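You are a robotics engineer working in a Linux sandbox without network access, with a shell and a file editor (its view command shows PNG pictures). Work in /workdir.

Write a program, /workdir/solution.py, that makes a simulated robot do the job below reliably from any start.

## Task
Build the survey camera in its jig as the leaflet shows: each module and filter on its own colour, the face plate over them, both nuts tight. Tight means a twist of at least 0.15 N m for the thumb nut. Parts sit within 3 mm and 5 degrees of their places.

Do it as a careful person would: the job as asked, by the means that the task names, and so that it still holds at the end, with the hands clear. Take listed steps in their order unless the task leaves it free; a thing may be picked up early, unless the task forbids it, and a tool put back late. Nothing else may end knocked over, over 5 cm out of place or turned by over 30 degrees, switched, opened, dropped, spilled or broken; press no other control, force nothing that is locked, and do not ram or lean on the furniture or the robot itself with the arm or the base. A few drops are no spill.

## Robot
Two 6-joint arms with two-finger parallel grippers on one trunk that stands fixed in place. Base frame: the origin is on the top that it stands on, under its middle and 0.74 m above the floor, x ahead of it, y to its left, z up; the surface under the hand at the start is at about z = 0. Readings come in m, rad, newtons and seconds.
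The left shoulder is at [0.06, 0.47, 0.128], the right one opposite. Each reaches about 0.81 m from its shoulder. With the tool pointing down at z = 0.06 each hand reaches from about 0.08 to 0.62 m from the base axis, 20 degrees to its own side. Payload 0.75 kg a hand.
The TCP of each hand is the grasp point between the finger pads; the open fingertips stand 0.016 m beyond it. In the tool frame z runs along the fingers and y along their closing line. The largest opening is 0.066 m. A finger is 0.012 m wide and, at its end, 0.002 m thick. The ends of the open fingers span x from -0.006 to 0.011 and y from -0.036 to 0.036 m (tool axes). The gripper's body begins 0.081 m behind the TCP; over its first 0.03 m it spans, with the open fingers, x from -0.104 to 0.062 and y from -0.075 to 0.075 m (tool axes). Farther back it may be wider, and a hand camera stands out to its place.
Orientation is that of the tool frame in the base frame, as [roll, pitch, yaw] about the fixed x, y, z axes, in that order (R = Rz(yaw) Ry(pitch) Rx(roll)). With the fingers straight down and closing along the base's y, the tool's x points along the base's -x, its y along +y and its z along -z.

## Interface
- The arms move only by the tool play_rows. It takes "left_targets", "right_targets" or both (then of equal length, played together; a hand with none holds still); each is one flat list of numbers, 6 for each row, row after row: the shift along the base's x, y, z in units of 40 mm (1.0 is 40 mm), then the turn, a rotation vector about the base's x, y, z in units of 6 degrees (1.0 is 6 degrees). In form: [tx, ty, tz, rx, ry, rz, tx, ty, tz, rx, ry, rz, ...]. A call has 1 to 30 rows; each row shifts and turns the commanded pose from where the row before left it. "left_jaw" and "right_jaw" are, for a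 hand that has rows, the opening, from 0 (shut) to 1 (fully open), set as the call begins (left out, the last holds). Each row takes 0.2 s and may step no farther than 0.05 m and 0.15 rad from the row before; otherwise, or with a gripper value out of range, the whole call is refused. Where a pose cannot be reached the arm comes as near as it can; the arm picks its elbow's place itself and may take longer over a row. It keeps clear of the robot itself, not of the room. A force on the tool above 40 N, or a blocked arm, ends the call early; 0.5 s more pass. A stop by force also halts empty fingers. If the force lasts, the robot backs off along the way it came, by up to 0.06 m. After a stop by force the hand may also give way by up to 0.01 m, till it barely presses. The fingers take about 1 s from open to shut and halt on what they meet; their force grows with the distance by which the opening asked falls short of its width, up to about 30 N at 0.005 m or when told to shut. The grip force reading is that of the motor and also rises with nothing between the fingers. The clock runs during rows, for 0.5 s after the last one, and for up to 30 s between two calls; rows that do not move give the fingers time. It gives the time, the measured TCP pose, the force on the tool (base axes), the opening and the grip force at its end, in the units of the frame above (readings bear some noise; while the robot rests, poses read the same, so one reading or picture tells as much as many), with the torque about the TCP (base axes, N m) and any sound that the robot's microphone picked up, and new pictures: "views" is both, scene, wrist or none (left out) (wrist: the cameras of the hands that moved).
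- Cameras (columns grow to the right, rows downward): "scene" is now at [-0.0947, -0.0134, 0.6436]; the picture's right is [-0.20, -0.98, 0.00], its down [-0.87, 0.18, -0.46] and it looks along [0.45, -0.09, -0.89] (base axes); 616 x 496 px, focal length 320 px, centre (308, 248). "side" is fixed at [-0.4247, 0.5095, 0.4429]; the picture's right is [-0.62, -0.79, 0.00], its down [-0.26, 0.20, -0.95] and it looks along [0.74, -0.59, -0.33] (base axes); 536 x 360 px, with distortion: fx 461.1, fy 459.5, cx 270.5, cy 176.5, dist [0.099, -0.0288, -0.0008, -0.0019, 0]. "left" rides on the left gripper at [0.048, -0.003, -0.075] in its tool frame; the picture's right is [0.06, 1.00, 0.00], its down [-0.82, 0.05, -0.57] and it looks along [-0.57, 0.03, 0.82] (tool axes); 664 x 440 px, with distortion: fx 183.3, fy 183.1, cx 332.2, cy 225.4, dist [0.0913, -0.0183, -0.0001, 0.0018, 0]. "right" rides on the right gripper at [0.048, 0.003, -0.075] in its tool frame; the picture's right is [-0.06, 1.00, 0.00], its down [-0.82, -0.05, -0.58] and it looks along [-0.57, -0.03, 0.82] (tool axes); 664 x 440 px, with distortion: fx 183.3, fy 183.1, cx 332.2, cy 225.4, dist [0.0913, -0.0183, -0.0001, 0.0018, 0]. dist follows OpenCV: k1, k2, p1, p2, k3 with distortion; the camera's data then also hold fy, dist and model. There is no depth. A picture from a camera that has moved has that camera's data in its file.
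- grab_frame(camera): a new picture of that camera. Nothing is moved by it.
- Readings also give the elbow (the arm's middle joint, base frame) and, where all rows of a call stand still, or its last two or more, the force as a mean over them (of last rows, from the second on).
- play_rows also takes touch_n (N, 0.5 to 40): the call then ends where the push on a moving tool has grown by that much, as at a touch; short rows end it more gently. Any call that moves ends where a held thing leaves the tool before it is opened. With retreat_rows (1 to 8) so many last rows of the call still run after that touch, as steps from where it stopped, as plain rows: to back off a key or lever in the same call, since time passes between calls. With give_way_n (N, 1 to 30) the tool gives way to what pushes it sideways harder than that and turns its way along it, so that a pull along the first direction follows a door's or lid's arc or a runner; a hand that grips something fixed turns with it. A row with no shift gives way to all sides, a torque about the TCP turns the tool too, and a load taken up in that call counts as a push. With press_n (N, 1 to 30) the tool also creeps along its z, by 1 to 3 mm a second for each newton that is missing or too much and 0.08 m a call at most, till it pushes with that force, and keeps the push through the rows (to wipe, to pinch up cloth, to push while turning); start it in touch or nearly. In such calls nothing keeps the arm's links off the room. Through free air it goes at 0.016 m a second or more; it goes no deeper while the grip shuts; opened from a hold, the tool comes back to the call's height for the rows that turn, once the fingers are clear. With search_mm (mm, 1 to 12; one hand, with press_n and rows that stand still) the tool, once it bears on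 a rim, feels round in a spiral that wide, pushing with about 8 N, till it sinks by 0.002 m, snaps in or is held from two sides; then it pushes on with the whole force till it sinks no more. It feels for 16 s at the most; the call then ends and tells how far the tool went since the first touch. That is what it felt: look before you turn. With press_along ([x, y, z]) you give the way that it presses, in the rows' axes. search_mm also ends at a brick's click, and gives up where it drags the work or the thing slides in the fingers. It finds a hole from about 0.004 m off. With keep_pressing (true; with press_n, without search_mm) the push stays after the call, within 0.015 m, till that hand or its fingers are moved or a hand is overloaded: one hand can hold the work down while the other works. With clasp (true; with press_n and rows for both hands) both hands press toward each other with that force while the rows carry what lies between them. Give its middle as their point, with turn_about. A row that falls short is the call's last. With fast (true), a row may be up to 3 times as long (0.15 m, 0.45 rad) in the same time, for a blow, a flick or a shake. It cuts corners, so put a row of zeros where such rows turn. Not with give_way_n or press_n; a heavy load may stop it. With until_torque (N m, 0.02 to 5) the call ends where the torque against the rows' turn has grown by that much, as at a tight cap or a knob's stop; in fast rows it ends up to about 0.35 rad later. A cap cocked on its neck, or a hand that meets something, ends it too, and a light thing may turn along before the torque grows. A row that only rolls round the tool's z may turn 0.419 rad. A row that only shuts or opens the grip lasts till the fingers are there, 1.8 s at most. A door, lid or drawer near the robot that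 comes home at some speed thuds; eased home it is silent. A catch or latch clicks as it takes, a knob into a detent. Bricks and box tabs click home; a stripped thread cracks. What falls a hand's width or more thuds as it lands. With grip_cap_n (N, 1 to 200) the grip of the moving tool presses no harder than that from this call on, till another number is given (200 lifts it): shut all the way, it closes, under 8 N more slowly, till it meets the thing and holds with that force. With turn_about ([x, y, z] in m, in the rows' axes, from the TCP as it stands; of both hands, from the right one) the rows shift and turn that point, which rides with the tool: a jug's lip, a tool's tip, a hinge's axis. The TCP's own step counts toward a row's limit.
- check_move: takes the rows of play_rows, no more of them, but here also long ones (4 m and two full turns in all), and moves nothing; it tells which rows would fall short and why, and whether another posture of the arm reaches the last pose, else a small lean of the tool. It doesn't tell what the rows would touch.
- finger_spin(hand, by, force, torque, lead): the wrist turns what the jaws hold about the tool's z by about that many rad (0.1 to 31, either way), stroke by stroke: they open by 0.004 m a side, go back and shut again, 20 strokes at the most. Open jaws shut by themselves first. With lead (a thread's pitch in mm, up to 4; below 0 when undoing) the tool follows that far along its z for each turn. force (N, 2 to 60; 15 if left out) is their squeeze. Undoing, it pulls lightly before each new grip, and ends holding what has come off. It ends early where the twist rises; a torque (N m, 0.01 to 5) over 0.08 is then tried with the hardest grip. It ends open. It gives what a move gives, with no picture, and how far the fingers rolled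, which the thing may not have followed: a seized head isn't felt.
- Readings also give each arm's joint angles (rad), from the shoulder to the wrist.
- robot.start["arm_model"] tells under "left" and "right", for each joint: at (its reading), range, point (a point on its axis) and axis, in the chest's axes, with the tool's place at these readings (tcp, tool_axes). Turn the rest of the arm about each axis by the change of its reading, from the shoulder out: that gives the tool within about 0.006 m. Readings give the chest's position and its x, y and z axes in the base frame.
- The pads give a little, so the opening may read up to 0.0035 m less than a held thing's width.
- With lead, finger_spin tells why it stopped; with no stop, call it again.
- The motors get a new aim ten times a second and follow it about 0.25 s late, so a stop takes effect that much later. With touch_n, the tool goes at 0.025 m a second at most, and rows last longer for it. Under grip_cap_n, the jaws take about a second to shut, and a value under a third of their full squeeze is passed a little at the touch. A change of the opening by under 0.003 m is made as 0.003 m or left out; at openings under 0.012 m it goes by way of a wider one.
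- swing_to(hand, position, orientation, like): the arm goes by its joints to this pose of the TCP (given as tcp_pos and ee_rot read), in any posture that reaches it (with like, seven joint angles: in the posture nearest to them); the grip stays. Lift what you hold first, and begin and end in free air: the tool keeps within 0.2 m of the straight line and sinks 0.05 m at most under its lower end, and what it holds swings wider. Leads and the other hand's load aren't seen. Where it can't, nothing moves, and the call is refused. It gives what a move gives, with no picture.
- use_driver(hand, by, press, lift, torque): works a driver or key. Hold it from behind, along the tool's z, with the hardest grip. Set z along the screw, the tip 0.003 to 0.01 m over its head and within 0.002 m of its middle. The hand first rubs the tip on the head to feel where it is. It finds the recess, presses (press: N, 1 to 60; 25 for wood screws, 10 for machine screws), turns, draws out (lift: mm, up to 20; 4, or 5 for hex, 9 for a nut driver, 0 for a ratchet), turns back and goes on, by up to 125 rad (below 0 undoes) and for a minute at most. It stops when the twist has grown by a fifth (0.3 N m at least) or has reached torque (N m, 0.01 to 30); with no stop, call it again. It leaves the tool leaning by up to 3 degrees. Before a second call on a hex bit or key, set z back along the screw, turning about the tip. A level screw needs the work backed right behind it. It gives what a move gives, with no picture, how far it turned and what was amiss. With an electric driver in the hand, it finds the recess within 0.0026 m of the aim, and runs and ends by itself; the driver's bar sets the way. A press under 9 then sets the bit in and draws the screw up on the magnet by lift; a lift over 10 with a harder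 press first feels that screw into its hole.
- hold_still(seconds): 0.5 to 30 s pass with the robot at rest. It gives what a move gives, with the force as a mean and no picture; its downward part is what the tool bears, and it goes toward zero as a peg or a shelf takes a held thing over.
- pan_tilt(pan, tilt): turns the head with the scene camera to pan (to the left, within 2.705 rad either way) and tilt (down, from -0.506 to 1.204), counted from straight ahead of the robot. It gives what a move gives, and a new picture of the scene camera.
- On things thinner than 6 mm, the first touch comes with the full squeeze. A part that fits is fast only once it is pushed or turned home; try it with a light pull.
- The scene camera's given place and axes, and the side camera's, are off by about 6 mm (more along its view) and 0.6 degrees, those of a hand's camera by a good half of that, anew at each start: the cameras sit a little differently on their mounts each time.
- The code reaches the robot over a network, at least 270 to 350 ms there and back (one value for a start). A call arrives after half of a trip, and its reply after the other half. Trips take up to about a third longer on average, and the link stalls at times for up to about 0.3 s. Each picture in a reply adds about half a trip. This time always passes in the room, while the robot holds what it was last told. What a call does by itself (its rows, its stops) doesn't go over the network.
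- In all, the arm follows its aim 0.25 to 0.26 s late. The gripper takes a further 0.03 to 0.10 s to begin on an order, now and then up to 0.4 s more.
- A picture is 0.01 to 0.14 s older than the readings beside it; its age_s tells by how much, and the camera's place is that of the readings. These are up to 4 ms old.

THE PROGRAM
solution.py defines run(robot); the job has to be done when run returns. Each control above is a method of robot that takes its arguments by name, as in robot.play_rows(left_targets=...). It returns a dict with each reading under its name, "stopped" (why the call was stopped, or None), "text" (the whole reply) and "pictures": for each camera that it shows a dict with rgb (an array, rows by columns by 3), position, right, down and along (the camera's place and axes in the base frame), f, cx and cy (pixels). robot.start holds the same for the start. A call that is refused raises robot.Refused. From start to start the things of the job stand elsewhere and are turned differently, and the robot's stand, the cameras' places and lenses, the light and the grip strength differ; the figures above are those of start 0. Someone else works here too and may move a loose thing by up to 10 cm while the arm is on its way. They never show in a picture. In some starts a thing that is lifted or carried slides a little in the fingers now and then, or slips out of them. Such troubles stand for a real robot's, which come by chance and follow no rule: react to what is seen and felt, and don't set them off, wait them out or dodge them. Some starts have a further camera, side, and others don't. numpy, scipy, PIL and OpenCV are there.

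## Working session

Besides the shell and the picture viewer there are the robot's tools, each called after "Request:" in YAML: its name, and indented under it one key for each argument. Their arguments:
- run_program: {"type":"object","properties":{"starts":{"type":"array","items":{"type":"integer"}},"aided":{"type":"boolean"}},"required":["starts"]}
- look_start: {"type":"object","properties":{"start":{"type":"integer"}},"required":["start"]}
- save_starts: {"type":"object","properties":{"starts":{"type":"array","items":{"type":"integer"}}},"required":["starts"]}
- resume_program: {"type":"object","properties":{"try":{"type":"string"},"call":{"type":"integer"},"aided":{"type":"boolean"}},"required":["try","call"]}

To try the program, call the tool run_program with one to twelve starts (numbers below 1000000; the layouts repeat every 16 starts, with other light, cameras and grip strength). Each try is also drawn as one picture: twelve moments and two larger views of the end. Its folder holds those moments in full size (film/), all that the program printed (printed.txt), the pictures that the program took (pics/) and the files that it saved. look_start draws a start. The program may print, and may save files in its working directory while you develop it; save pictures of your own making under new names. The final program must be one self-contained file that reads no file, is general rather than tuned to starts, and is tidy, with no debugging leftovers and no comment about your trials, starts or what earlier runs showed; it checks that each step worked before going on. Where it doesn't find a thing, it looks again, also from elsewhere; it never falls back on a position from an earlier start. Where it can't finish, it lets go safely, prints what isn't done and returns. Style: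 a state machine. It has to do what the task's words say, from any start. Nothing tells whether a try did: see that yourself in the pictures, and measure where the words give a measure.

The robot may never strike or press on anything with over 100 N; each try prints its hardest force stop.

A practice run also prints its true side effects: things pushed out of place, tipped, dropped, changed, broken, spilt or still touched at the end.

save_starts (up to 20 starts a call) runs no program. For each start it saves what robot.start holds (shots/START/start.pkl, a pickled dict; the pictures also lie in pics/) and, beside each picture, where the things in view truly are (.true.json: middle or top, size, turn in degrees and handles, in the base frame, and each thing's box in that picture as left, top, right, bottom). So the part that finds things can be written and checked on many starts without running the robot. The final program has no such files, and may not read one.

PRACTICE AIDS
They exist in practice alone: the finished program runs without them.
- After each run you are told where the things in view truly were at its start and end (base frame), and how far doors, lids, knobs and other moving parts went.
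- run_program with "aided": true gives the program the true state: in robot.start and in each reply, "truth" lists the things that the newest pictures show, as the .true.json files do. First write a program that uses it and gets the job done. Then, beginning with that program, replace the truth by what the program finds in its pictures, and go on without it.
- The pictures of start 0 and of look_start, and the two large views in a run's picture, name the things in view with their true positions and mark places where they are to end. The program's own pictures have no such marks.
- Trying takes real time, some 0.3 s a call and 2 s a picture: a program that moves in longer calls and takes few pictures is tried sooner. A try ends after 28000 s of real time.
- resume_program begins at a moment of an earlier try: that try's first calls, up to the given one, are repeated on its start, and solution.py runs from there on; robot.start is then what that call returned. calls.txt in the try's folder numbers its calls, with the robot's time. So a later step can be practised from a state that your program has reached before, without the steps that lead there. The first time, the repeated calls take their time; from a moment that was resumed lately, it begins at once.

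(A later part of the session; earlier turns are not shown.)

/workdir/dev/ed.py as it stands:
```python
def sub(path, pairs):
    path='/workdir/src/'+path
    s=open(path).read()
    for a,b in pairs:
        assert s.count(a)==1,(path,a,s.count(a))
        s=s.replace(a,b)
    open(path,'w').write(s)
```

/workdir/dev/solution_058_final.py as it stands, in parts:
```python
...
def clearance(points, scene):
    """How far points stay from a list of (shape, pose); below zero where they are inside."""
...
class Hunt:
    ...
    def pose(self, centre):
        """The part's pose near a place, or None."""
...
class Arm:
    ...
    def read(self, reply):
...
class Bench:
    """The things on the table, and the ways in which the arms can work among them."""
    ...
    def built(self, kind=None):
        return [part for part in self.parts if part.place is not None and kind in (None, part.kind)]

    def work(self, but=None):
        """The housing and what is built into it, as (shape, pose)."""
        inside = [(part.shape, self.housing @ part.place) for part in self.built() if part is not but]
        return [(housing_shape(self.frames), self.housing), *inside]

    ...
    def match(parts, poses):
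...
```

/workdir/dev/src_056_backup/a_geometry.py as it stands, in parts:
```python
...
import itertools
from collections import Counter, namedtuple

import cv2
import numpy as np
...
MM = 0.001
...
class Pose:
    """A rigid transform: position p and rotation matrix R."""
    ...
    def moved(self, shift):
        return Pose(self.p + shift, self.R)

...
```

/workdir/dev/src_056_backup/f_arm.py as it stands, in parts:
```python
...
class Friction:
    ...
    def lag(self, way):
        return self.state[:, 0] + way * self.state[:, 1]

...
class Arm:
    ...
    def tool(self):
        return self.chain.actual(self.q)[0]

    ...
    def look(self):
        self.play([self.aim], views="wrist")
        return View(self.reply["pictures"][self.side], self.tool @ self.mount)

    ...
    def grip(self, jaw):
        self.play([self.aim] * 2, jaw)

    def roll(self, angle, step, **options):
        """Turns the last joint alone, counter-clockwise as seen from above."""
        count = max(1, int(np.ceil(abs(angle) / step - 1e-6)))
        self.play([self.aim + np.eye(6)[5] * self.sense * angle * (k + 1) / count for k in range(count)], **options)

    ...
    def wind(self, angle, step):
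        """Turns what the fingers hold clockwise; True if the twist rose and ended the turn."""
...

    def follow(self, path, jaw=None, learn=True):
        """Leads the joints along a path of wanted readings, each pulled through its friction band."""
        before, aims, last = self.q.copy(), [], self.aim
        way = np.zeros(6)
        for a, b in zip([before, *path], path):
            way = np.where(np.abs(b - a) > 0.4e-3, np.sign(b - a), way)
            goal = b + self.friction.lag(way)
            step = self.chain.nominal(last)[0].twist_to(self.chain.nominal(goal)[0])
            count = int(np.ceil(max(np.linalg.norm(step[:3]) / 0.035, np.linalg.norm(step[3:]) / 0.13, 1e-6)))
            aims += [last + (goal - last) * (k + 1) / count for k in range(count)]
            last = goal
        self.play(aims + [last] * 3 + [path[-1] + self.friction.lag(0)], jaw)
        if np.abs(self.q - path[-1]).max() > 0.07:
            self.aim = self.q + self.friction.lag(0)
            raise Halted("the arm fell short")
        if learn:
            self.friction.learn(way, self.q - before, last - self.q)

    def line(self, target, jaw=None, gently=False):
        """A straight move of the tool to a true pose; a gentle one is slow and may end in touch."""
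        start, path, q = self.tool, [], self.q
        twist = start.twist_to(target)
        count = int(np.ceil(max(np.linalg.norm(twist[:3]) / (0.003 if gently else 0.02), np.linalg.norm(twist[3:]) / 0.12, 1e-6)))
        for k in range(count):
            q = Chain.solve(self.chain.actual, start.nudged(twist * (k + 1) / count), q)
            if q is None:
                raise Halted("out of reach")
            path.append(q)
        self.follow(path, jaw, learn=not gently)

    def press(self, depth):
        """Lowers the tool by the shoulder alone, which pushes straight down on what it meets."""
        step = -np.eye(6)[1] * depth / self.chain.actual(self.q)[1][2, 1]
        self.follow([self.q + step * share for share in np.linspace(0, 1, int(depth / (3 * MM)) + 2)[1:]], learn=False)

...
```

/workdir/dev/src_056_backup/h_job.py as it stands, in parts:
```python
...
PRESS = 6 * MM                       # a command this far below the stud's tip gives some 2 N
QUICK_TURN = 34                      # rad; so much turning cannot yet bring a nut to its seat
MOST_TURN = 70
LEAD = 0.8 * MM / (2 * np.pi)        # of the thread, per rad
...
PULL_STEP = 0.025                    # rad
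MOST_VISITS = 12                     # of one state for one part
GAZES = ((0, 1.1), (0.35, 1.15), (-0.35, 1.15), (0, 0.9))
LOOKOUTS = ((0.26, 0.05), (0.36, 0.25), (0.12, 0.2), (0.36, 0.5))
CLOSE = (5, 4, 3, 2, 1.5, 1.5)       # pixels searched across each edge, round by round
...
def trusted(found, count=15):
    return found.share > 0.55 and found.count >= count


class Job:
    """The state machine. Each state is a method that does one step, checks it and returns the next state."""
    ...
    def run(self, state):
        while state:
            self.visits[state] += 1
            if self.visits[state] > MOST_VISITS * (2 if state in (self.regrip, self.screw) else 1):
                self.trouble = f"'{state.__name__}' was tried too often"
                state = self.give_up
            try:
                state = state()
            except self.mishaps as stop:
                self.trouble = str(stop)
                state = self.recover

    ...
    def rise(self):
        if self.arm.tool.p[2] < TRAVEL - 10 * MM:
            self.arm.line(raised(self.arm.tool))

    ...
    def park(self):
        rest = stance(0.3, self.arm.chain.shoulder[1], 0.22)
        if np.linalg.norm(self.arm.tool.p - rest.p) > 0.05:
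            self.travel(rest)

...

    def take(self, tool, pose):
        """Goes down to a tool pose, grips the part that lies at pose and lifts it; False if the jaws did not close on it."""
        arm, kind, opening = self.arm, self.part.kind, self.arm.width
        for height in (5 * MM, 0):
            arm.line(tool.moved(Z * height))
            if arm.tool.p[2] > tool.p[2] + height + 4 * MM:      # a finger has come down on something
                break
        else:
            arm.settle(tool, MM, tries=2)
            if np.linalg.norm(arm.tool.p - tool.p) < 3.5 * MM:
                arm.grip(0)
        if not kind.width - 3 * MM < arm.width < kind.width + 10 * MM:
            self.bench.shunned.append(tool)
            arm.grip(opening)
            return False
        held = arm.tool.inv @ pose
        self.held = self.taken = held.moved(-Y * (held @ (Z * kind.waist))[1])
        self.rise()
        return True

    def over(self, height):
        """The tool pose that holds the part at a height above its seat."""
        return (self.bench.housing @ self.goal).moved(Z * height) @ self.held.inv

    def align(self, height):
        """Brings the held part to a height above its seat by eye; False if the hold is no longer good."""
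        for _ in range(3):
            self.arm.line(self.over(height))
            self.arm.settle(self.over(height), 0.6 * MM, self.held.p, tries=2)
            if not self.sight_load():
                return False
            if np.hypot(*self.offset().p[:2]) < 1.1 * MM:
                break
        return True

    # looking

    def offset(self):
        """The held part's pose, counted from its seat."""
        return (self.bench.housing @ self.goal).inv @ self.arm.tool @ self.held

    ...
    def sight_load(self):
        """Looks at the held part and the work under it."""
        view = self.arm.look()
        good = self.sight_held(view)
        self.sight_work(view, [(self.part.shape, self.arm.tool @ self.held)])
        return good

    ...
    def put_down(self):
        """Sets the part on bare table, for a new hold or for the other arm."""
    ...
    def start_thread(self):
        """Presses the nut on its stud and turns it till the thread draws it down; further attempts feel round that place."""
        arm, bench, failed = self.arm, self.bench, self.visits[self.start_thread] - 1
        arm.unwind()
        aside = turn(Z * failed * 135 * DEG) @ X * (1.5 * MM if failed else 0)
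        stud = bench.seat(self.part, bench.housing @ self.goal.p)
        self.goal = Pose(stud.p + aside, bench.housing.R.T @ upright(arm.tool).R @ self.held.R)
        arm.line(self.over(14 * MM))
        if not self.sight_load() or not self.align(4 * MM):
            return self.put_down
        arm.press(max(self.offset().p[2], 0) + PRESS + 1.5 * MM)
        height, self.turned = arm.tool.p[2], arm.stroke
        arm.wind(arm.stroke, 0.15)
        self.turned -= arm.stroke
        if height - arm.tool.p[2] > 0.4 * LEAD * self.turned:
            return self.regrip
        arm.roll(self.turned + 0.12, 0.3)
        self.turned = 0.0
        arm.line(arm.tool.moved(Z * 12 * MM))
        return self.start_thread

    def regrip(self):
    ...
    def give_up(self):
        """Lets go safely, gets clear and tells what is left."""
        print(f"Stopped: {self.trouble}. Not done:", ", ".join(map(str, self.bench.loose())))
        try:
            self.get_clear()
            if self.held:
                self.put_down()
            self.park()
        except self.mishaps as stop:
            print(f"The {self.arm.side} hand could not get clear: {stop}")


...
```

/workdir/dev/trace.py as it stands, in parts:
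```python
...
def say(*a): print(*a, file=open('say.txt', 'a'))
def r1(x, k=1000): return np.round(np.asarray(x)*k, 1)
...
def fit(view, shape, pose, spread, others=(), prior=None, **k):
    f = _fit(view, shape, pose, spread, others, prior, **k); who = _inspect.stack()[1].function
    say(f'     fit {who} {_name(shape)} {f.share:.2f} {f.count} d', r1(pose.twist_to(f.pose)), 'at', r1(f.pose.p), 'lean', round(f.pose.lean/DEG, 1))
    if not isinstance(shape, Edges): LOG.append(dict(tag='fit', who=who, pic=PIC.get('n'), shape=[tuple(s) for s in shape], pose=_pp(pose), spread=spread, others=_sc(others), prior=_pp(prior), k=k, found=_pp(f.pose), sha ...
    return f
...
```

Request:
resume_program:
  try: "058_start161"
  call: 312
  aided: true

```text
start 161: the program ran to its end; ended at 697 s after 2 calls; force stops 0; side effects: survey nut2 is still touched; picture: runs/060_start161/film.png
truly, at the start (base frame, m): blue camera module middle [0.282, 0.289, 0.02], turned -112.0 degrees; blue lens filter middle [0.182, -0.06, 0.009], turned -144.0 degrees; green camera module middle [0.436, 0.458, 0.02], turned 170.0 degrees; green lens filter middle [0.342, -0.006, 0.009], turned 97.0 degrees; red camera module middle [0.286, 0.539, 0.02], turned 32.0 degrees; red lens filter middle [0.387, 0.077, 0.009], turned 31.0 degrees; purple camera module middle [0.443, 0.302, 0.02], turned -71.0 degrees; purple lens filter middle [0.28, -0.009, 0.009], turned -164.0 degrees; face plate middle [0.186, -0.289, 0.013], turned -124.0 degrees; thumb nut middle [0.33, 0.357, 0.011], turned -5.0 degrees; thumb nut middle [0.075, 0.11, 0.011], turned 58.0 degrees; tablet computer middle [0.663, -0.4, 0.004], turned -86.0 degrees; camera housing middle [0.288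, 0.12, 0.032], turned -90.0 degrees; power bank middle [0.663, -0.72, 0.008], turned -94.0 degrees; torch middle [0.663, 0.64, 0.022], turned -94.0 degrees
truly, at the end (base frame, m): blue lens filter middle [0.313, 0.144, 0.052], turned 45.0 degrees; green lens filter middle [0.313, 0.094, 0.052], turned 157.0 degrees; red lens filter middle [0.263, 0.144, 0.052], turned 31.0 degrees; purple lens filter middle [0.263, 0.095, 0.052], turned 136.0 degrees; face plate middle [0.288, 0.119, 0.059], turned 90.0 degrees; thumb nut middle [0.33, 0.357, 0.011], turned -5.0 degrees; thumb nut middle [0.288, 0.051, 0.064], turned 129.0 degrees; camera housing middle [0.288, 0.119, 0.032], turned -90.0 degrees; leaflet middle [0.56, 0.027, 0.133], turned -82.0 degrees; tablet computer middle [0.663, -0.4, 0.004], turned -86.0 degrees
{'stopped': None, 'time': 696.1, 'left_tcp_pos': [0.2862, 0.0467, 0.0729], 'left_ee_rot': [-3.133, -0.009, -0.794], 'left_wrist_force': [1.4, -2.5, 2.7], 'left_torque': [0.3, -0.02, 0.06], 'left_grip_width': 0.0225, 'left_grip_force': 28.4, 'left_joint angles': [1.084, 0.487, 0.0, 1.398, -0.01, 1.25, -2.848], 'left_elbow': [0.1501, 0.2989, 0.365], "left joints allow a turn about the tool's z of": [0.175, -5.934]}
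4
left_joint angles: [1.084, 0.487, 0.0, 1.398, -0.01, 1.25, -2.848]
left_elbow: [0.1501, 0.2989, 0.365]
right_tcp_pos: [0.3029, -0.4618, 0.2295]
right_ee_rot: [3.075, 0.042, -3.096]
right_wrist_force: [0.3, -0.2, 0.4]
right_torque: [0.0, 0.0, -0.03]
right_grip_width: 0.0239
right_grip_force: 0.0
right_joint angles: [-0.024, -0.41, 0.0, 1.976, 0.07, 1.539, -0.072]
right_elbow: [-0.005, -0.468, 0.4269]
left joints allow a turn about the tool's z of: [0.175, -5.934]
chest position: [0.0001, 0.0001, 0.1281]
chest axes: [[1.0, 0.0, 0.0], [0.0, 1.0, 0.0], [0.0, 0.0, 1.0]]
head pan, tilt: [0.0, 1.1]
{'name': 'face plate', 'centre': [0.288, 0.119, 0.059], 'size': [0.156, 0.092, 0.025], 'yaw': 90.0, 'tilt': 0, 'foot_top_z': [0.046, 0.071]}
{'name': 'thumb nut', 'centre': [0.33, 0.357, 0.011], 'size': [0.024, 0.024, 0.022], 'yaw': -5.0, 'tilt': 0, 'foot_top_z': [0.0, 0.022]}
{'name': 'thumb nut', 'centre': [0.288, 0.051, 0.064], 'size': [0.024, 0.024, 0.022], 'yaw': 129.0, 'tilt': 0, 'foot_top_z': [0.053, 0.075]}
{'name': 'camera housing', 'centre': [0.288, 0.119, 0.032], 'size': [0.154, 0.1, 0.047], 'yaw': -90.0, 'tilt': 0, 'foot_top_z': [0.008, 0.055]}
{'name': 'face plate', 'centre': [0.288, 0.119, 0.059], 'size': [0.156, 0.092, 0.025], 'yaw': 90.0, 'tilt': 0, 'foot_top_z': [0.046, 0.071]}
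{'name': 'thumb nut', 'centre': [0.33, 0.357, 0.011], 'size': [0.024, 0.024, 0.022], 'yaw': -5.0, 'tilt': 0, 'foot_top_z': [0.0, 0.022]}
{'name': 'thumb nut', 'centre': [0.288, 0.051, 0.064], 'size': [0.024, 0.024, 0.022], 'yaw': 129.0, 'tilt': 0, 'foot_top_z': [0.053, 0.075]}
{'name': 'camera housing', 'centre': [0.288, 0.119, 0.032], 'size': [0.154, 0.1, 0.047], 'yaw': -90.0, 'tilt': 0, 'foot_top_z': [0.008, 0.055]}
```

Request:
resume_program:
  try: "058_start161"
  call: 313
  aided: true

```text
start 161: the program ran to its end; ended at 702 s after 2 calls; force stops 0; side effects: survey nut2 is still touched; picture: runs/061_start161/film.png
truly, at the start (base frame, m): blue camera module middle [0.282, 0.289, 0.02], turned -112.0 degrees; blue lens filter middle [0.182, -0.06, 0.009], turned -144.0 degrees; green camera module middle [0.436, 0.458, 0.02], turned 170.0 degrees; green lens filter middle [0.342, -0.006, 0.009], turned 97.0 degrees; red camera module middle [0.286, 0.539, 0.02], turned 32.0 degrees; red lens filter middle [0.387, 0.077, 0.009], turned 31.0 degrees; purple camera module middle [0.443, 0.302, 0.02], turned -71.0 degrees; purple lens filter middle [0.28, -0.009, 0.009], turned -164.0 degrees; face plate middle [0.186, -0.289, 0.013], turned -124.0 degrees; thumb nut middle [0.33, 0.357, 0.011], turned -5.0 degrees; thumb nut middle [0.075, 0.11, 0.011], turned 58.0 degrees; tablet computer middle [0.663, -0.4, 0.004], turned -86.0 degrees; camera housing middle [0.288, 0.12, 0.032], turned -90.0 degrees; power bank middle [0.663, -0.72, 0.008], turned -94.0 degrees; torch middle [0.663, 0.64, 0.022], turned -94.0 degrees
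truly, at the end (base frame, m): blue lens filter middle [0.313, 0.144, 0.052], turned 45.0 degrees; green lens filter middle [0.313, 0.094, 0.052], turned 158.0 degrees; red lens filter middle [0.263, 0.144, 0.052], turned 31.0 degrees; purple lens filter middle [0.263, 0.095, 0.052], turned 136.0 degrees; face plate middle [0.288, 0.119, 0.059], turned 90.0 degrees; thumb nut middle [0.33, 0.357, 0.011], turned -5.0 degrees; thumb nut middle [0.288, 0.052, 0.065], turned 95.0 degrees; camera housing middle [0.288, 0.12, 0.032], turned -90.0 degrees; leaflet middle [0.56, 0.027, 0.133], turned -82.0 degrees; tablet computer middle [0.663, -0.4, 0.004], turned -86.0 degrees
{'stopped': None, 'time': 701.0, 'left_tcp_pos': [0.286, 0.0468, 0.073], 'left_ee_rot': [-3.133, -0.003, -1.276], 'left_wrist_force': [0.2, 1.2, 0.8], 'left_torque': [-0.03, 0.17, 0.0], 'left_grip_width': 0.0223, 'left_grip_force': 28.4, 'left_joint angles': [1.084, 0.487, 0.0, 1.398, -0.009, 1.251, 2.951], 'left_elbow': [0.1501, 0.2989, 0.365], "left joints allow a turn about the tool's z of": [5.934, 0.0]}
8.4
left_joint angles: [1.084, 0.487, 0.0, 1.398, -0.009, 1.251, 2.951]
left_elbow: [0.1501, 0.2989, 0.365]
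right_tcp_pos: [0.3029, -0.4618, 0.2295]
right_ee_rot: [3.075, 0.042, -3.096]
right_wrist_force: [0.3, -0.2, 0.4]
right_torque: [0.0, 0.0, -0.03]
right_grip_width: 0.0239
right_grip_force: 0.0
right_joint angles: [-0.024, -0.41, 0.0, 1.976, 0.07, 1.539, -0.072]
right_elbow: [-0.005, -0.468, 0.4269]
left joints allow a turn about the tool's z of: [5.934, 0.0]
chest position: [0.0001, 0.0001, 0.1281]
chest axes: [[1.0, 0.0, 0.0], [0.0, 1.0, 0.0], [0.0, 0.0, 1.0]]
head pan, tilt: [0.0, 1.1]
{'name': 'face plate', 'centre': [0.288, 0.119, 0.059], 'size': [0.156, 0.092, 0.025], 'yaw': 90.0, 'tilt': 0, 'foot_top_z': [0.046, 0.071]}
{'name': 'thumb nut', 'centre': [0.33, 0.357, 0.011], 'size': [0.024, 0.024, 0.022], 'yaw': -5.0, 'tilt': 0, 'foot_top_z': [0.0, 0.022]}
{'name': 'thumb nut', 'centre': [0.288, 0.052, 0.065], 'size': [0.024, 0.024, 0.022], 'yaw': 95.0, 'tilt': 0, 'foot_top_z': [0.054, 0.076]}
{'name': 'camera housing', 'centre': [0.288, 0.12, 0.032], 'size': [0.154, 0.1, 0.047], 'yaw': -90.0, 'tilt': 0, 'foot_top_z': [0.008, 0.055]}
{'name': 'face plate', 'centre': [0.288, 0.119, 0.059], 'size': [0.156, 0.092, 0.025], 'yaw': 90.0, 'tilt': 0, 'foot_top_z': [0.046, 0.071]}
{'name': 'thumb nut', 'centre': [0.33, 0.357, 0.011], 'size': [0.024, 0.024, 0.022], 'yaw': -5.0, 'tilt': 0, 'foot_top_z': [0.0, 0.022]}
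{'name': 'thumb nut', 'centre': [0.288, 0.052, 0.065], 'size': [0.024, 0.024, 0.022], 'yaw': 95.0, 'tilt': 0, 'foot_top_z': [0.054, 0.076]}
{'name': 'camera housing', 'centre': [0.288, 0.12, 0.032], 'size': [0.154, 0.1, 0.047], 'yaw': -90.0, 'tilt': 0, 'foot_top_z': [0.008, 0.055]}
```

Request:
resume_program:
  try: "058_start161"
  call: 314
  aided: true

```text
start 161: the program ran to its end; ended at 704 s after 2 calls; force stops 0; side effects: survey nut2 is still touched; picture: runs/062_start161/film.png
truly, at the start (base frame, m): blue camera module middle [0.282, 0.289, 0.02], turned -112.0 degrees; blue lens filter middle [0.182, -0.06, 0.009], turned -144.0 degrees; green camera module middle [0.436, 0.458, 0.02], turned 170.0 degrees; green lens filter middle [0.342, -0.006, 0.009], turned 97.0 degrees; red camera module middle [0.286, 0.539, 0.02], turned 32.0 degrees; red lens filter middle [0.387, 0.077, 0.009], turned 31.0 degrees; purple camera module middle [0.443, 0.302, 0.02], turned -71.0 degrees; purple lens filter middle [0.28, -0.009, 0.009], turned -164.0 degrees; face plate middle [0.186, -0.289, 0.013], turned -124.0 degrees; thumb nut middle [0.33, 0.357, 0.011], turned -5.0 degrees; thumb nut middle [0.075, 0.11, 0.011], turned 58.0 degrees; tablet computer middle [0.663, -0.4, 0.004], turned -86.0 degrees; camera housing middle [0.288, 0.12, 0.032], turned -90.0 degrees; power bank middle [0.663, -0.72, 0.008], turned -94.0 degrees; torch middle [0.663, 0.64, 0.022], turned -94.0 degrees
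truly, at the end (base frame, m): blue lens filter middle [0.313, 0.146, 0.054], turned 45.0 degrees; green lens filter middle [0.312, 0.095, 0.056], turned 157.0 degrees; red lens filter middle [0.263, 0.146, 0.054], turned 31.0 degrees; purple lens filter middle [0.263, 0.096, 0.056], turned 136.0 degrees; face plate middle [0.288, 0.121, 0.062], turned 90.0 degrees; thumb nut middle [0.33, 0.357, 0.011], turned -5.0 degrees; thumb nut middle [0.288, 0.054, 0.07], turned 95.0 degrees; camera housing middle [0.288, 0.12, 0.035], turned -90.0 degrees; leaflet middle [0.56, 0.027, 0.133], turned -82.0 degrees; tablet computer middle [0.663, -0.4, 0.004], turned -86.0 degrees
{'stopped': None, 'time': 702.9, 'left_tcp_pos': [0.2859, 0.0487, 0.0787], 'left_ee_rot': [-3.136, 0.012, -1.276], 'left_wrist_force': [1.0, 0.2, -6.0], 'left_torque': [0.01, -0.04, 0.01], 'left_grip_width': 0.0223, 'left_grip_force': 28.4, 'left_joint angles': [1.082, 0.487, 0.0, 1.379, -0.009, 1.286, 2.95], 'left_elbow': [0.1511, 0.2999, 0.365], "left joints allow a turn about the tool's z of": [5.934, 0.0]}
28.4
left_joint angles: [1.082, 0.487, 0.0, 1.379, -0.009, 1.286, 2.95]
left_elbow: [0.1511, 0.2999, 0.365]
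right_tcp_pos: [0.3029, -0.4618, 0.2295]
right_ee_rot: [3.075, 0.042, -3.096]
right_wrist_force: [0.3, -0.2, 0.4]
right_torque: [0.0, 0.0, -0.03]
right_grip_width: 0.0239
right_grip_force: 0.0
right_joint angles: [-0.024, -0.41, 0.0, 1.976, 0.07, 1.539, -0.072]
right_elbow: [-0.005, -0.468, 0.4269]
left joints allow a turn about the tool's z of: [5.934, 0.0]
chest position: [0.0001, 0.0001, 0.1281]
chest axes: [[1.0, 0.0, 0.0], [0.0, 1.0, 0.0], [0.0, 0.0, 1.0]]
head pan, tilt: [0.0, 1.1]
{'name': 'face plate', 'centre': [0.288, 0.121, 0.062], 'size': [0.156, 0.092, 0.025], 'yaw': 90.0, 'tilt': 2, 'foot_top_z': [0.046, 0.077]}
{'name': 'thumb nut', 'centre': [0.33, 0.357, 0.011], 'size': [0.024, 0.024, 0.022], 'yaw': -5.0, 'tilt': 0, 'foot_top_z': [0.0, 0.022]}
{'name': 'thumb nut', 'centre': [0.288, 0.054, 0.07], 'size': [0.024, 0.024, 0.022], 'yaw': 95.0, 'tilt': 2, 'foot_top_z': [0.059, 0.082]}
{'name': 'camera housing', 'centre': [0.288, 0.12, 0.035], 'size': [0.154, 0.1, 0.047], 'yaw': -90.0, 'tilt': 2, 'foot_top_z': [0.008, 0.061]}
{'name': 'face plate', 'centre': [0.288, 0.121, 0.062], 'size': [0.156, 0.092, 0.025], 'yaw': 90.0, 'tilt': 2, 'foot_top_z': [0.046, 0.077]}
{'name': 'thumb nut', 'centre': [0.33, 0.357, 0.011], 'size': [0.024, 0.024, 0.022], 'yaw': -5.0, 'tilt': 0, 'foot_top_z': [0.0, 0.022]}
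{'name': 'thumb nut', 'centre': [0.288, 0.054, 0.07], 'size': [0.024, 0.024, 0.022], 'yaw': 95.0, 'tilt': 2, 'foot_top_z': [0.059, 0.082]}
{'name': 'camera housing', 'centre': [0.288, 0.12, 0.035], 'size': [0.154, 0.1, 0.047], 'yaw': -90.0, 'tilt': 2, 'foot_top_z': [0.008, 0.061]}
```

```bash
cd /workdir && cp dev/solution_058_final.py solution.py && python - <<'E'
import glob,re,numpy as np
rows=[]
for d in sorted(glob.glob('runs/0[3-5]*')):
    try: T=open(d+'/say.txt').read().split('\n')
    except: continue
    for i,l in enumerate(T):
        if ' chunk ' in l:
            nxt=next((x.split()[0] for x in T[i:] if re.match(r'^[A-Z_]+ ',x)),None)
            rows.append((d.split('/')[1],float(l.split()[1]),nxt))
from collections import defaultdict
by=defaultdict(list)
for d,v,n in rows: by[d[:3]].append((v,n[:2] if n else None))
for k,v in by.items(): print(k, sorted(v))
E
cat src/g_bench.py | sed -n 1,140p
```

```text
043 [(-2.1, 'RE'), (-1.96, 'RE'), (-1.86, 'RE'), (-1.68, 'RE'), (-1.65, 'RE'), (-1.65, 'RE'), (-1.53, 'RE'), (-1.42, 'RE'), (-1.4, 'RE'), (-1.39, 'RE'), (-1.2, 'RE'), (-1.14, 'RE'), (-1.03, 'RE'), (-0.93, 'RE'), (-0.87, 'RE'), (-0.85, 'RE'), (-0.78, 'RE'), (-0.73, 'RE'), (-0.73, 'RE'), (-0.72, 'RE'), (-0.58, 'RE'), (-0.57, 'RE'), (-0.48, 'RE'), (-0.45, 'RE'), (-0.4, 'RE'), (-0.39, 'RE'), (-0.3, 'RE'), (-0.24, 'RE'), (-0.22, 'RE'), (-0.21, 'RE'), (-0.2, 'RE'), (-0.18, 'RE'), (-0.15, 'RE'), (-0.14, 'ST'), (-0.11, 'RE'), (-0.11, 'RE'), (-0.1, 'ST'), (-0.09, 'RE'), (-0.09, 'RE'), (-0.08, 'ST'), (-0.08, 'ST'), (-0.06, 'ST'), (-0.03, 'RE'), (0.0, 'RE'), (0.0, 'RE'), (0.0, 'RE'), (0.0, 'RE'), (0.0, 'RE'), (0.0, 'RE'), (-0.0, 'RE'), (0.0, 'RE'), (0.0, 'RE'), (0.0, 'RE'), (0.0, 'RE'), (0.0, 'RE'), (0.0, 'RE'), (0.0, 'ST'), (0.0, 'ST'), (0.0, 'ST'), (0.0, 'ST'),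 (0.03, 'RE'), (0.05, 'ST'), (0.06, 'RE'), (0.08, 'RE'), (0.08, 'ST'), (0.09, 'RE'), (0.11, 'ST'), (0.14, 'ST'), (0.16, 'ST'), (0.21, 'ST'), (0.21, 'ST'), (0.22, 'RE'), (0.25, 'RE'), (0.28, 'ST'), (0.32, 'ST'), (0.33, 'ST'), (0.36, 'ST'), (0.59, 'RE'), (0.92, 'RE'), (1.44, 'RE')]
044 [(-1.13, 'RE'), (-0.92, 'RE'), (-0.84, 'RE'), (-0.8, 'RE'), (-0.67, 'RE'), (-0.65, 'RE'), (-0.63, 'RE'), (-0.41, 'RE')]
045 [(-1.37, 'RE'), (-1.15, 'RE'), (-1.1, 'RE'), (-0.98, 'RE'), (-0.92, 'RE'), (-0.89, 'RE'), (-0.74, 'RE'), (-0.72, 'RE'), (-0.68, 'RE'), (-0.58, 'RE'), (-0.49, 'RE'), (-0.39, 'RE'), (-0.28, 'ST')]
057 [(-1.46, 'RE'), (-1.36, 'RE'), (-1.34, 'RE'), (-1.33, 'RE'), (-1.15, 'RE'), (-1.09, 'RE'), (-1.09, 'RE'), (-1.06, 'RE'), (-1.01, 'RE'), (-0.92, 'RE'), (-0.84, 'RE'), (-0.84, 'RE'), (-0.77, 'RE'), (-0.72, 'RE'), (-0.72, 'RE'), (-0.71, 'RE'), (-0.71, 'RE'), (-0.67, 'RE'), (-0.63, 'RE'), (-0.63, 'RE'), (-0.61, 'RE'), (-0.57, 'RE'), (-0.47, 'RE'), (-0.47, 'RE')]


# ----------------------------------------------------------------------------- what is where, and how to get at it

TRAVEL = 0.108                       # height of the TCP on its way
TILTS = np.array([0, 12, -12, 24, -24, 34]) * DEG
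MOST_TILT = 50 * DEG
Stance = namedtuple("Stance", "cost tool")
Plan = namedtuple("Plan", "cost arm tool")


def stance(x, y, z, yaw=0.0, tilt=0.0):
    """A tool pose with the fingers down, tilted away from the camera's side."""
    return Pose((x, y, z), turn(Z * yaw) @ turn(-Y * tilt) @ DOWN)


def upright(tool):
    return stance(*tool.p, tool.yaw - np.pi)


def raised(tool):
    return Pose((*tool.p[:2], TRAVEL), tool.R)


def twins(kind, pose):
    """All poses in which a part looks the same."""
    return [pose @ Pose.flat(0, 0, 0, yaw) for yaw in np.arange(0, 2 * np.pi - 0.01, kind.period)]


def grasps(kind, tilt):
    """Tool poses in the frame of an upright part, apart from its symmetry."""
    for yaw in (0, np.pi / 2) if kind is PLATE else (0,):
        R = stance(0, 0, 0, yaw, tilt).R
        lowest = min((R @ (TIP + X * side * 5 * MM - kind.pad))[2] for side in (-1, 1))
        yield Pose(Z * (kind.tips - lowest) - R @ kind.pad, R)


def landings(shape, held):
    """Tool poses over a spot at which a held part just touches it: upright, or leaning to spare the tool's tilt."""
    tool = held.inv
    tilt = np.arccos(np.clip(-tool.R[2, 2], -1, 1))
    for kept in np.arange(min(tilt, MOST_TILT), min(tilt, 15 * DEG) - 1e-6, -7 * DEG):
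        lean = Pose(R=turn(unit(np.cross(Z, tool.R[:, 2])) * (tilt - kept)))
        yield (lean @ tool).moved(-Z * (lean @ wire(shape, Z, 3 * MM)[0])[:, 2].min())


def odd_grasps(kind, pose):
    """Tool poses, each with its cost, for a part that lies any way up; those from its top's side are cheaper."""
    axis = pose.R[:, 2]
    lines = [turn(axis * yaw) @ pose.R[:, 1] for yaw in np.arange(4) * 90 * DEG]
    if kind.period < 30 * DEG:
        level = unit(np.cross(Z, axis + 1e-6 * X))
        lines = [turn(axis * yaw) @ level for yaw in np.arange(12) * 30 * DEG]
    for line, tilt, lift, outward in itertools.product(lines, np.arange(-48, 49, 8) * DEG, np.arange(0, 10, 3) * MM, (0, 0.7)):
        fingers = turn(line * tilt) @ unit(line * line[2] - Z)
        R = np.c_[np.cross(line, fingers), line, fingers]
        left_over = max(0, np.arccos(np.clip(-fingers @ axis, -1, 1)) - MOST_TILT + 5 * DEG)
        if abs(line[2]) < 0.7 and left_over < 115 * DEG:
            cost = left_over / (6 * DEG) + abs(tilt) / (16 * DEG) + lift / (3 * MM) + 6 * abs(line[2]) + 10 * outward
            height = kind.waist + outward * (kind.top - kind.waist)
            yield Stance(cost, Pose(pose @ (Z * height) + Z * lift - R @ PAD, R))


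class Part:
    """A part of the camera. Its pose is None while it is lost, and rough until a hand's camera has seen it."""

    def __init__(self, kind, paint):
        self.kind, self.paint, self.shape = kind, paint, kind.shape(paint)
        self.pose, self.rough = None, True
        self.place = None                        # pose in the housing's frame, once it is built in
        self.put_off = False                     # it waits for the others of its kind, which may be in the way
        self.visits = Counter()                  # how often each state has worked on it

    def __str__(self):
        return f"{self.paint} {self.kind.name}"


class Bench:
    """The things on the table, and the ways in which the arms can work among them."""

    def __init__(self, arms):
        self.arms = arms
        self.parts = [Part(kind, colour) for kind in (MODULE, FILTER) for colour in COLOURS]
        self.parts += [Part(PLATE, "black"), Part(NUT, "gold"), Part(NUT, "gold")]
        self.home = self.housing = self.frames = self.leaflet = self.bare = None
        self.shunned = []                        # tool poses at which something did not work

    # the state of the table

    def loose(self, kind=None):
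        return [part for part in self.parts if part.place is None and kind in (None, part.kind)]

    def built(self, kind=None):
        return [part for part in self.parts if part.place is not None and kind in (None, part.kind)]

    def work(self, but=None):
        """The housing and what is built into it, as (shape, pose)."""
        inside = [(part.shape, self.housing @ part.place) for part in self.built() if part is not but]
        return [(housing_shape(self.frames), self.housing), *inside]

    def fixtures(self):
        tall = [(MAST, Pose())] + [(ARM_BASE, Pose.flat(*arm.chain.shoulder[:2])) for arm in self.arms]
        return tall + ([(LEAFLET, self.leaflet @ Pose(R=turn(Y * LEAFLET_LEAN)))] if self.leaflet else [])

    def around(self, point, but=None, radius=0.2):
        """The low things near a point."""
        things = [(part.shape, part.pose) for part in self.loose() if part.pose and part is not but]
        things += [(JIG, self.home), *self.work(but)]
        return [(shape, pose) for shape, pose in things if np.linalg.norm((pose.p - point)[:2]) < radius]

    def seat(self, part, near=-Y):
        """Where a part belongs, in the housing's frame; for a nut, the tip of the nearest free stud."""
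        if part.kind is MODULE:
            return Pose.flat(*PITCH * np.array(CORNERS[self.frames.index(part.paint)]), SEAT)
        if part.kind is FILTER:
            return Pose(self.module_under(part).place.p + Z * BODY)
        if part.kind is PLATE:
            return Pose.flat(0, 0, POST_TOP, np.pi / 2)
        studs = [Pose.flat(0, side * STUD, STUD_TOP) for side in (-1, 1)]
        free = [stud for stud in studs if all(stud.p[1] * nut.place.p[1] < 0 for nut in self.built(NUT))]
        return min(free, key=lambda stud: np.linalg.norm((self.housing @ stud).p - near))

    def module_under(self, part):
        return next(module for module in self.built(MODULE) if module.paint == part.paint)

    def take_stock(self, survey):
        """Notes the things that a survey shows; parts that are still where they were keep their poses."""
        if self.home is None:
            self.home, self.frames = survey.housing() or (None, None)
            self.housing = self.home
            if self.home is None:
                return
        self.leaflet = self.leaflet or survey.leaflet()
        known = [(JIG + [block("", 0.106, 0.106, 0, RIM + 3 * MM)], self.home), *self.work()]
        spots = np.dstack([GROUND, np.zeros(GROUND.shape[:2])])
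        allowed = within_work(GROUND) & ~footprint(JIG, (self.home.inv @ spots)[..., :2])
        if self.leaflet:
            sheet = [block("", 0.3, LEAFLET_WIDTH + 0.02, 0, 2 * MM, 0.15)]
            known.append((sheet, self.leaflet))
            allowed &= ~footprint(sheet, (self.leaflet.inv @ spots)[..., :2])
```

```bash
cd /workdir && cat > /tmp/e.py <<'E'
import sys; sys.path.insert(0,'dev')
from ed import sub
sub('h_job.py',[
('''        arm.press(max(self.offset().p[2], 0) + PRESS + 1.5 * MM)
        height, self.turned = arm.tool.p[2], arm.stroke
        arm.wind(arm.stroke, 0.15)
        self.turned -= arm.stroke
        if height - arm.tool.p[2] > 0.4 * LEAD * self.turned:
            return self.regrip
        arm.roll(self.turned + 0.12, 0.3)
        self.turned = 0.0
        arm.line(arm.tool.moved(Z * 12 * MM))
        return self.start_thread
''','''        self.turned = arm.stroke
        arm.press(max(self.offset().p[2], 0) + PRESS + 1.5 * MM)
        height = arm.tool.p[2]
        arm.wind(arm.stroke, 0.15)
        self.turned -= arm.stroke
        if height - arm.tool.p[2] > max(0.6 * LEAD * self.turned, 0.4 * MM) or not self.comes_off():
            return self.regrip
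        self.turned = 0.0
        return self.start_thread
'''),
('''        self.held = self.taken = held.moved(-Y * (held @ (Z * kind.waist))[1])
        self.rise()
        return True
''','''        self.held = self.taken = held.moved(-Y * (held @ (Z * kind.waist))[1])
        if kind is NUT and clearance(pose.p[None], self.bench.work()[:1]) < 4 * MM and not self.comes_off():
            arm.grip(opening)
            self.held = None
            return False
        self.rise()
        return True

    def comes_off(self):
        """Tries a nut at a stud with a light pull. Unless the work is seen to stay behind, the hand goes back."""
        arm, bench, plate = self.arm, self.bench, self.bench.built(PLATE)[0]
        self.sight_load()
        low, lying = arm.tool, bench.housing @ plate.place
        arm.line(low.moved(Z * PULL), gently=True)
        view, nut, lifted = arm.look(), arm.tool @ self.held, arm.tool @ low.inv @ lying
        others = [*bench.work(plate), (self.part.shape, nut), arm.fingers]
        fits = [fit(view, plate.shape, pose, [2 * MM] * 3 + [0.015] * 3, others, reaches=CLOSE) for pose in (lying, lifted)]
        found = max(fits, key=lambda found: found.count)
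        if trusted(found, 60) and (found.pose.inv @ nut.p - lifted.inv @ nut.p)[2] > PULL / 4:
            return True
        arm.line(low, gently=True)
        return False
'''),
('''QUICK_TURN = 34 ''','''PULL = 10 * MM                       # and one this far above a nut's place pulls on it lightly
QUICK_TURN = 34 '''),
('''MOST_VISITS = 12                     # of one state for one part
''','''MOST_VISITS = {"regrip": 24, "screw": 24, "recover": 4}      # of one state for one part; 12 for the others
'''),
('''            if self.visits[state] > MOST_VISITS * (2 if state in (self.regrip, self.screw) else 1):
''','''            if self.visits[state] > MOST_VISITS.get(state.__name__, 12):
'''),
('''    def take(self, tool, pose):''','''    def let_go(self):
        """Sets the part down: on bare table, or else on whatever is under it."""
        try:
            self.put_down()
        except self.mishaps:
            self.arm.touch_down()
            self.arm.grip(self.part.kind.opening)
            self.held = None

    def take(self, tool, pose):'''),
('''            if self.held:
                self.put_down()
            self.park()''','''            if self.held:
                self.let_go()
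            self.park()'''),
])
sub('f_arm.py',[
('''    def follow(self, path, jaw=None, learn=True):''','''    def follow(self, path, jaw=None, learn=True, **options):'''),
('''[path[-1] + self.friction.lag(0)], jaw)''','''[path[-1] + self.friction.lag(0)], jaw, **options)'''),
('''    def line(self, target, jaw=None, gently=False):''','''    def line(self, target, jaw=None, gently=False, **options):'''),
('''        self.follow(path, jaw, learn=not gently)
''','''        self.follow(path, jaw, learn=not gently, **options)

    def touch_down(self):
        """Lowers the tool till it, or what it holds, meets something."""
        with suppress(Halted):
            self.line(Pose(self.tool.p * (1, 1, 0) + Z * 10 * MM, self.tool.R), gently=True, touch_n=15)
'''),
])
sub('a_geometry.py',[('from collections import Counter, namedtuple\n','from collections import Counter, namedtuple\nfrom contextlib import suppress\n')])
E
python /tmp/e.py
cat >> dev/trace.py <<'E'
_comes = Job.comes_off
def comes_off(self):
    z = self.arm.tool.p[2]; say('   PULL begins'); r = _comes(self); say('   PULL says', 'free' if r else 'caught', 'tool z', r1(self.arm.tool.p[2] - z)); return r
Job.comes_off = comes_off
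E
cat > dev/x_pull.py <<'E'

_choose = Job.choose
def choose(self):
    loose = self.bench.loose
    self.bench.loose = lambda kind=None: [p for p in loose(kind) if p.kind in (PLATE, NUT)]
    try: return _choose(self)
    finally: del self.bench.loose
Job.choose = choose

# the sink test never passes; the first two aims at each stud are spoiled
import random
_seat2, _st = Bench.seat, Job.start_thread
def start_thread(self):
    global LEAD
    n = self.visits[self.start_thread]; a = random.random() * 2 * np.pi
    def wrong(b, part, near=-Y):
        return _seat2(b, part, near).moved((3.5 if n == 1 else 0) * MM * np.array([np.cos(a), np.sin(a), 0]))
    Bench.seat, keep, LEAD = wrong, LEAD, 1.0
    try: return _st(self)
    finally: Bench.seat, LEAD = _seat2, keep
Job.start_thread = start_thread
E
sed -i 's/        if trusted(found, 60) and (found.pose.inv @ nut.p - lifted.inv @ nut.p)\[2\] > PULL \/ 4:/&/' src/h_job.py
./build.sh dev/x_pull.py && python - <<'E'
s=open('/workdir/solution.py').read()
s=s.replace("        if trusted(found, 60) and (found.pose.inv @ nut.p","        say('   PULL gap', [(r1((f.pose.inv @ nut.p - lifted.inv @ nut.p)[2]), f.count, round(f.share, 2)) for f in fits], 'rise', r1(arm.tool.p[2] - low.p[2]), 'truth', [(t['centre'], t['tilt']) for t in arm.reply.get('truth', []) if t['name'] == 'face plate'])\n        if trusted(found, 60) and (found.pose.inv @ nut.p")
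open('/workdir/solution.py','w').write(s)
E
grep -c "PULL gap" solution.py
```

```text
2101 solution.py
1
```

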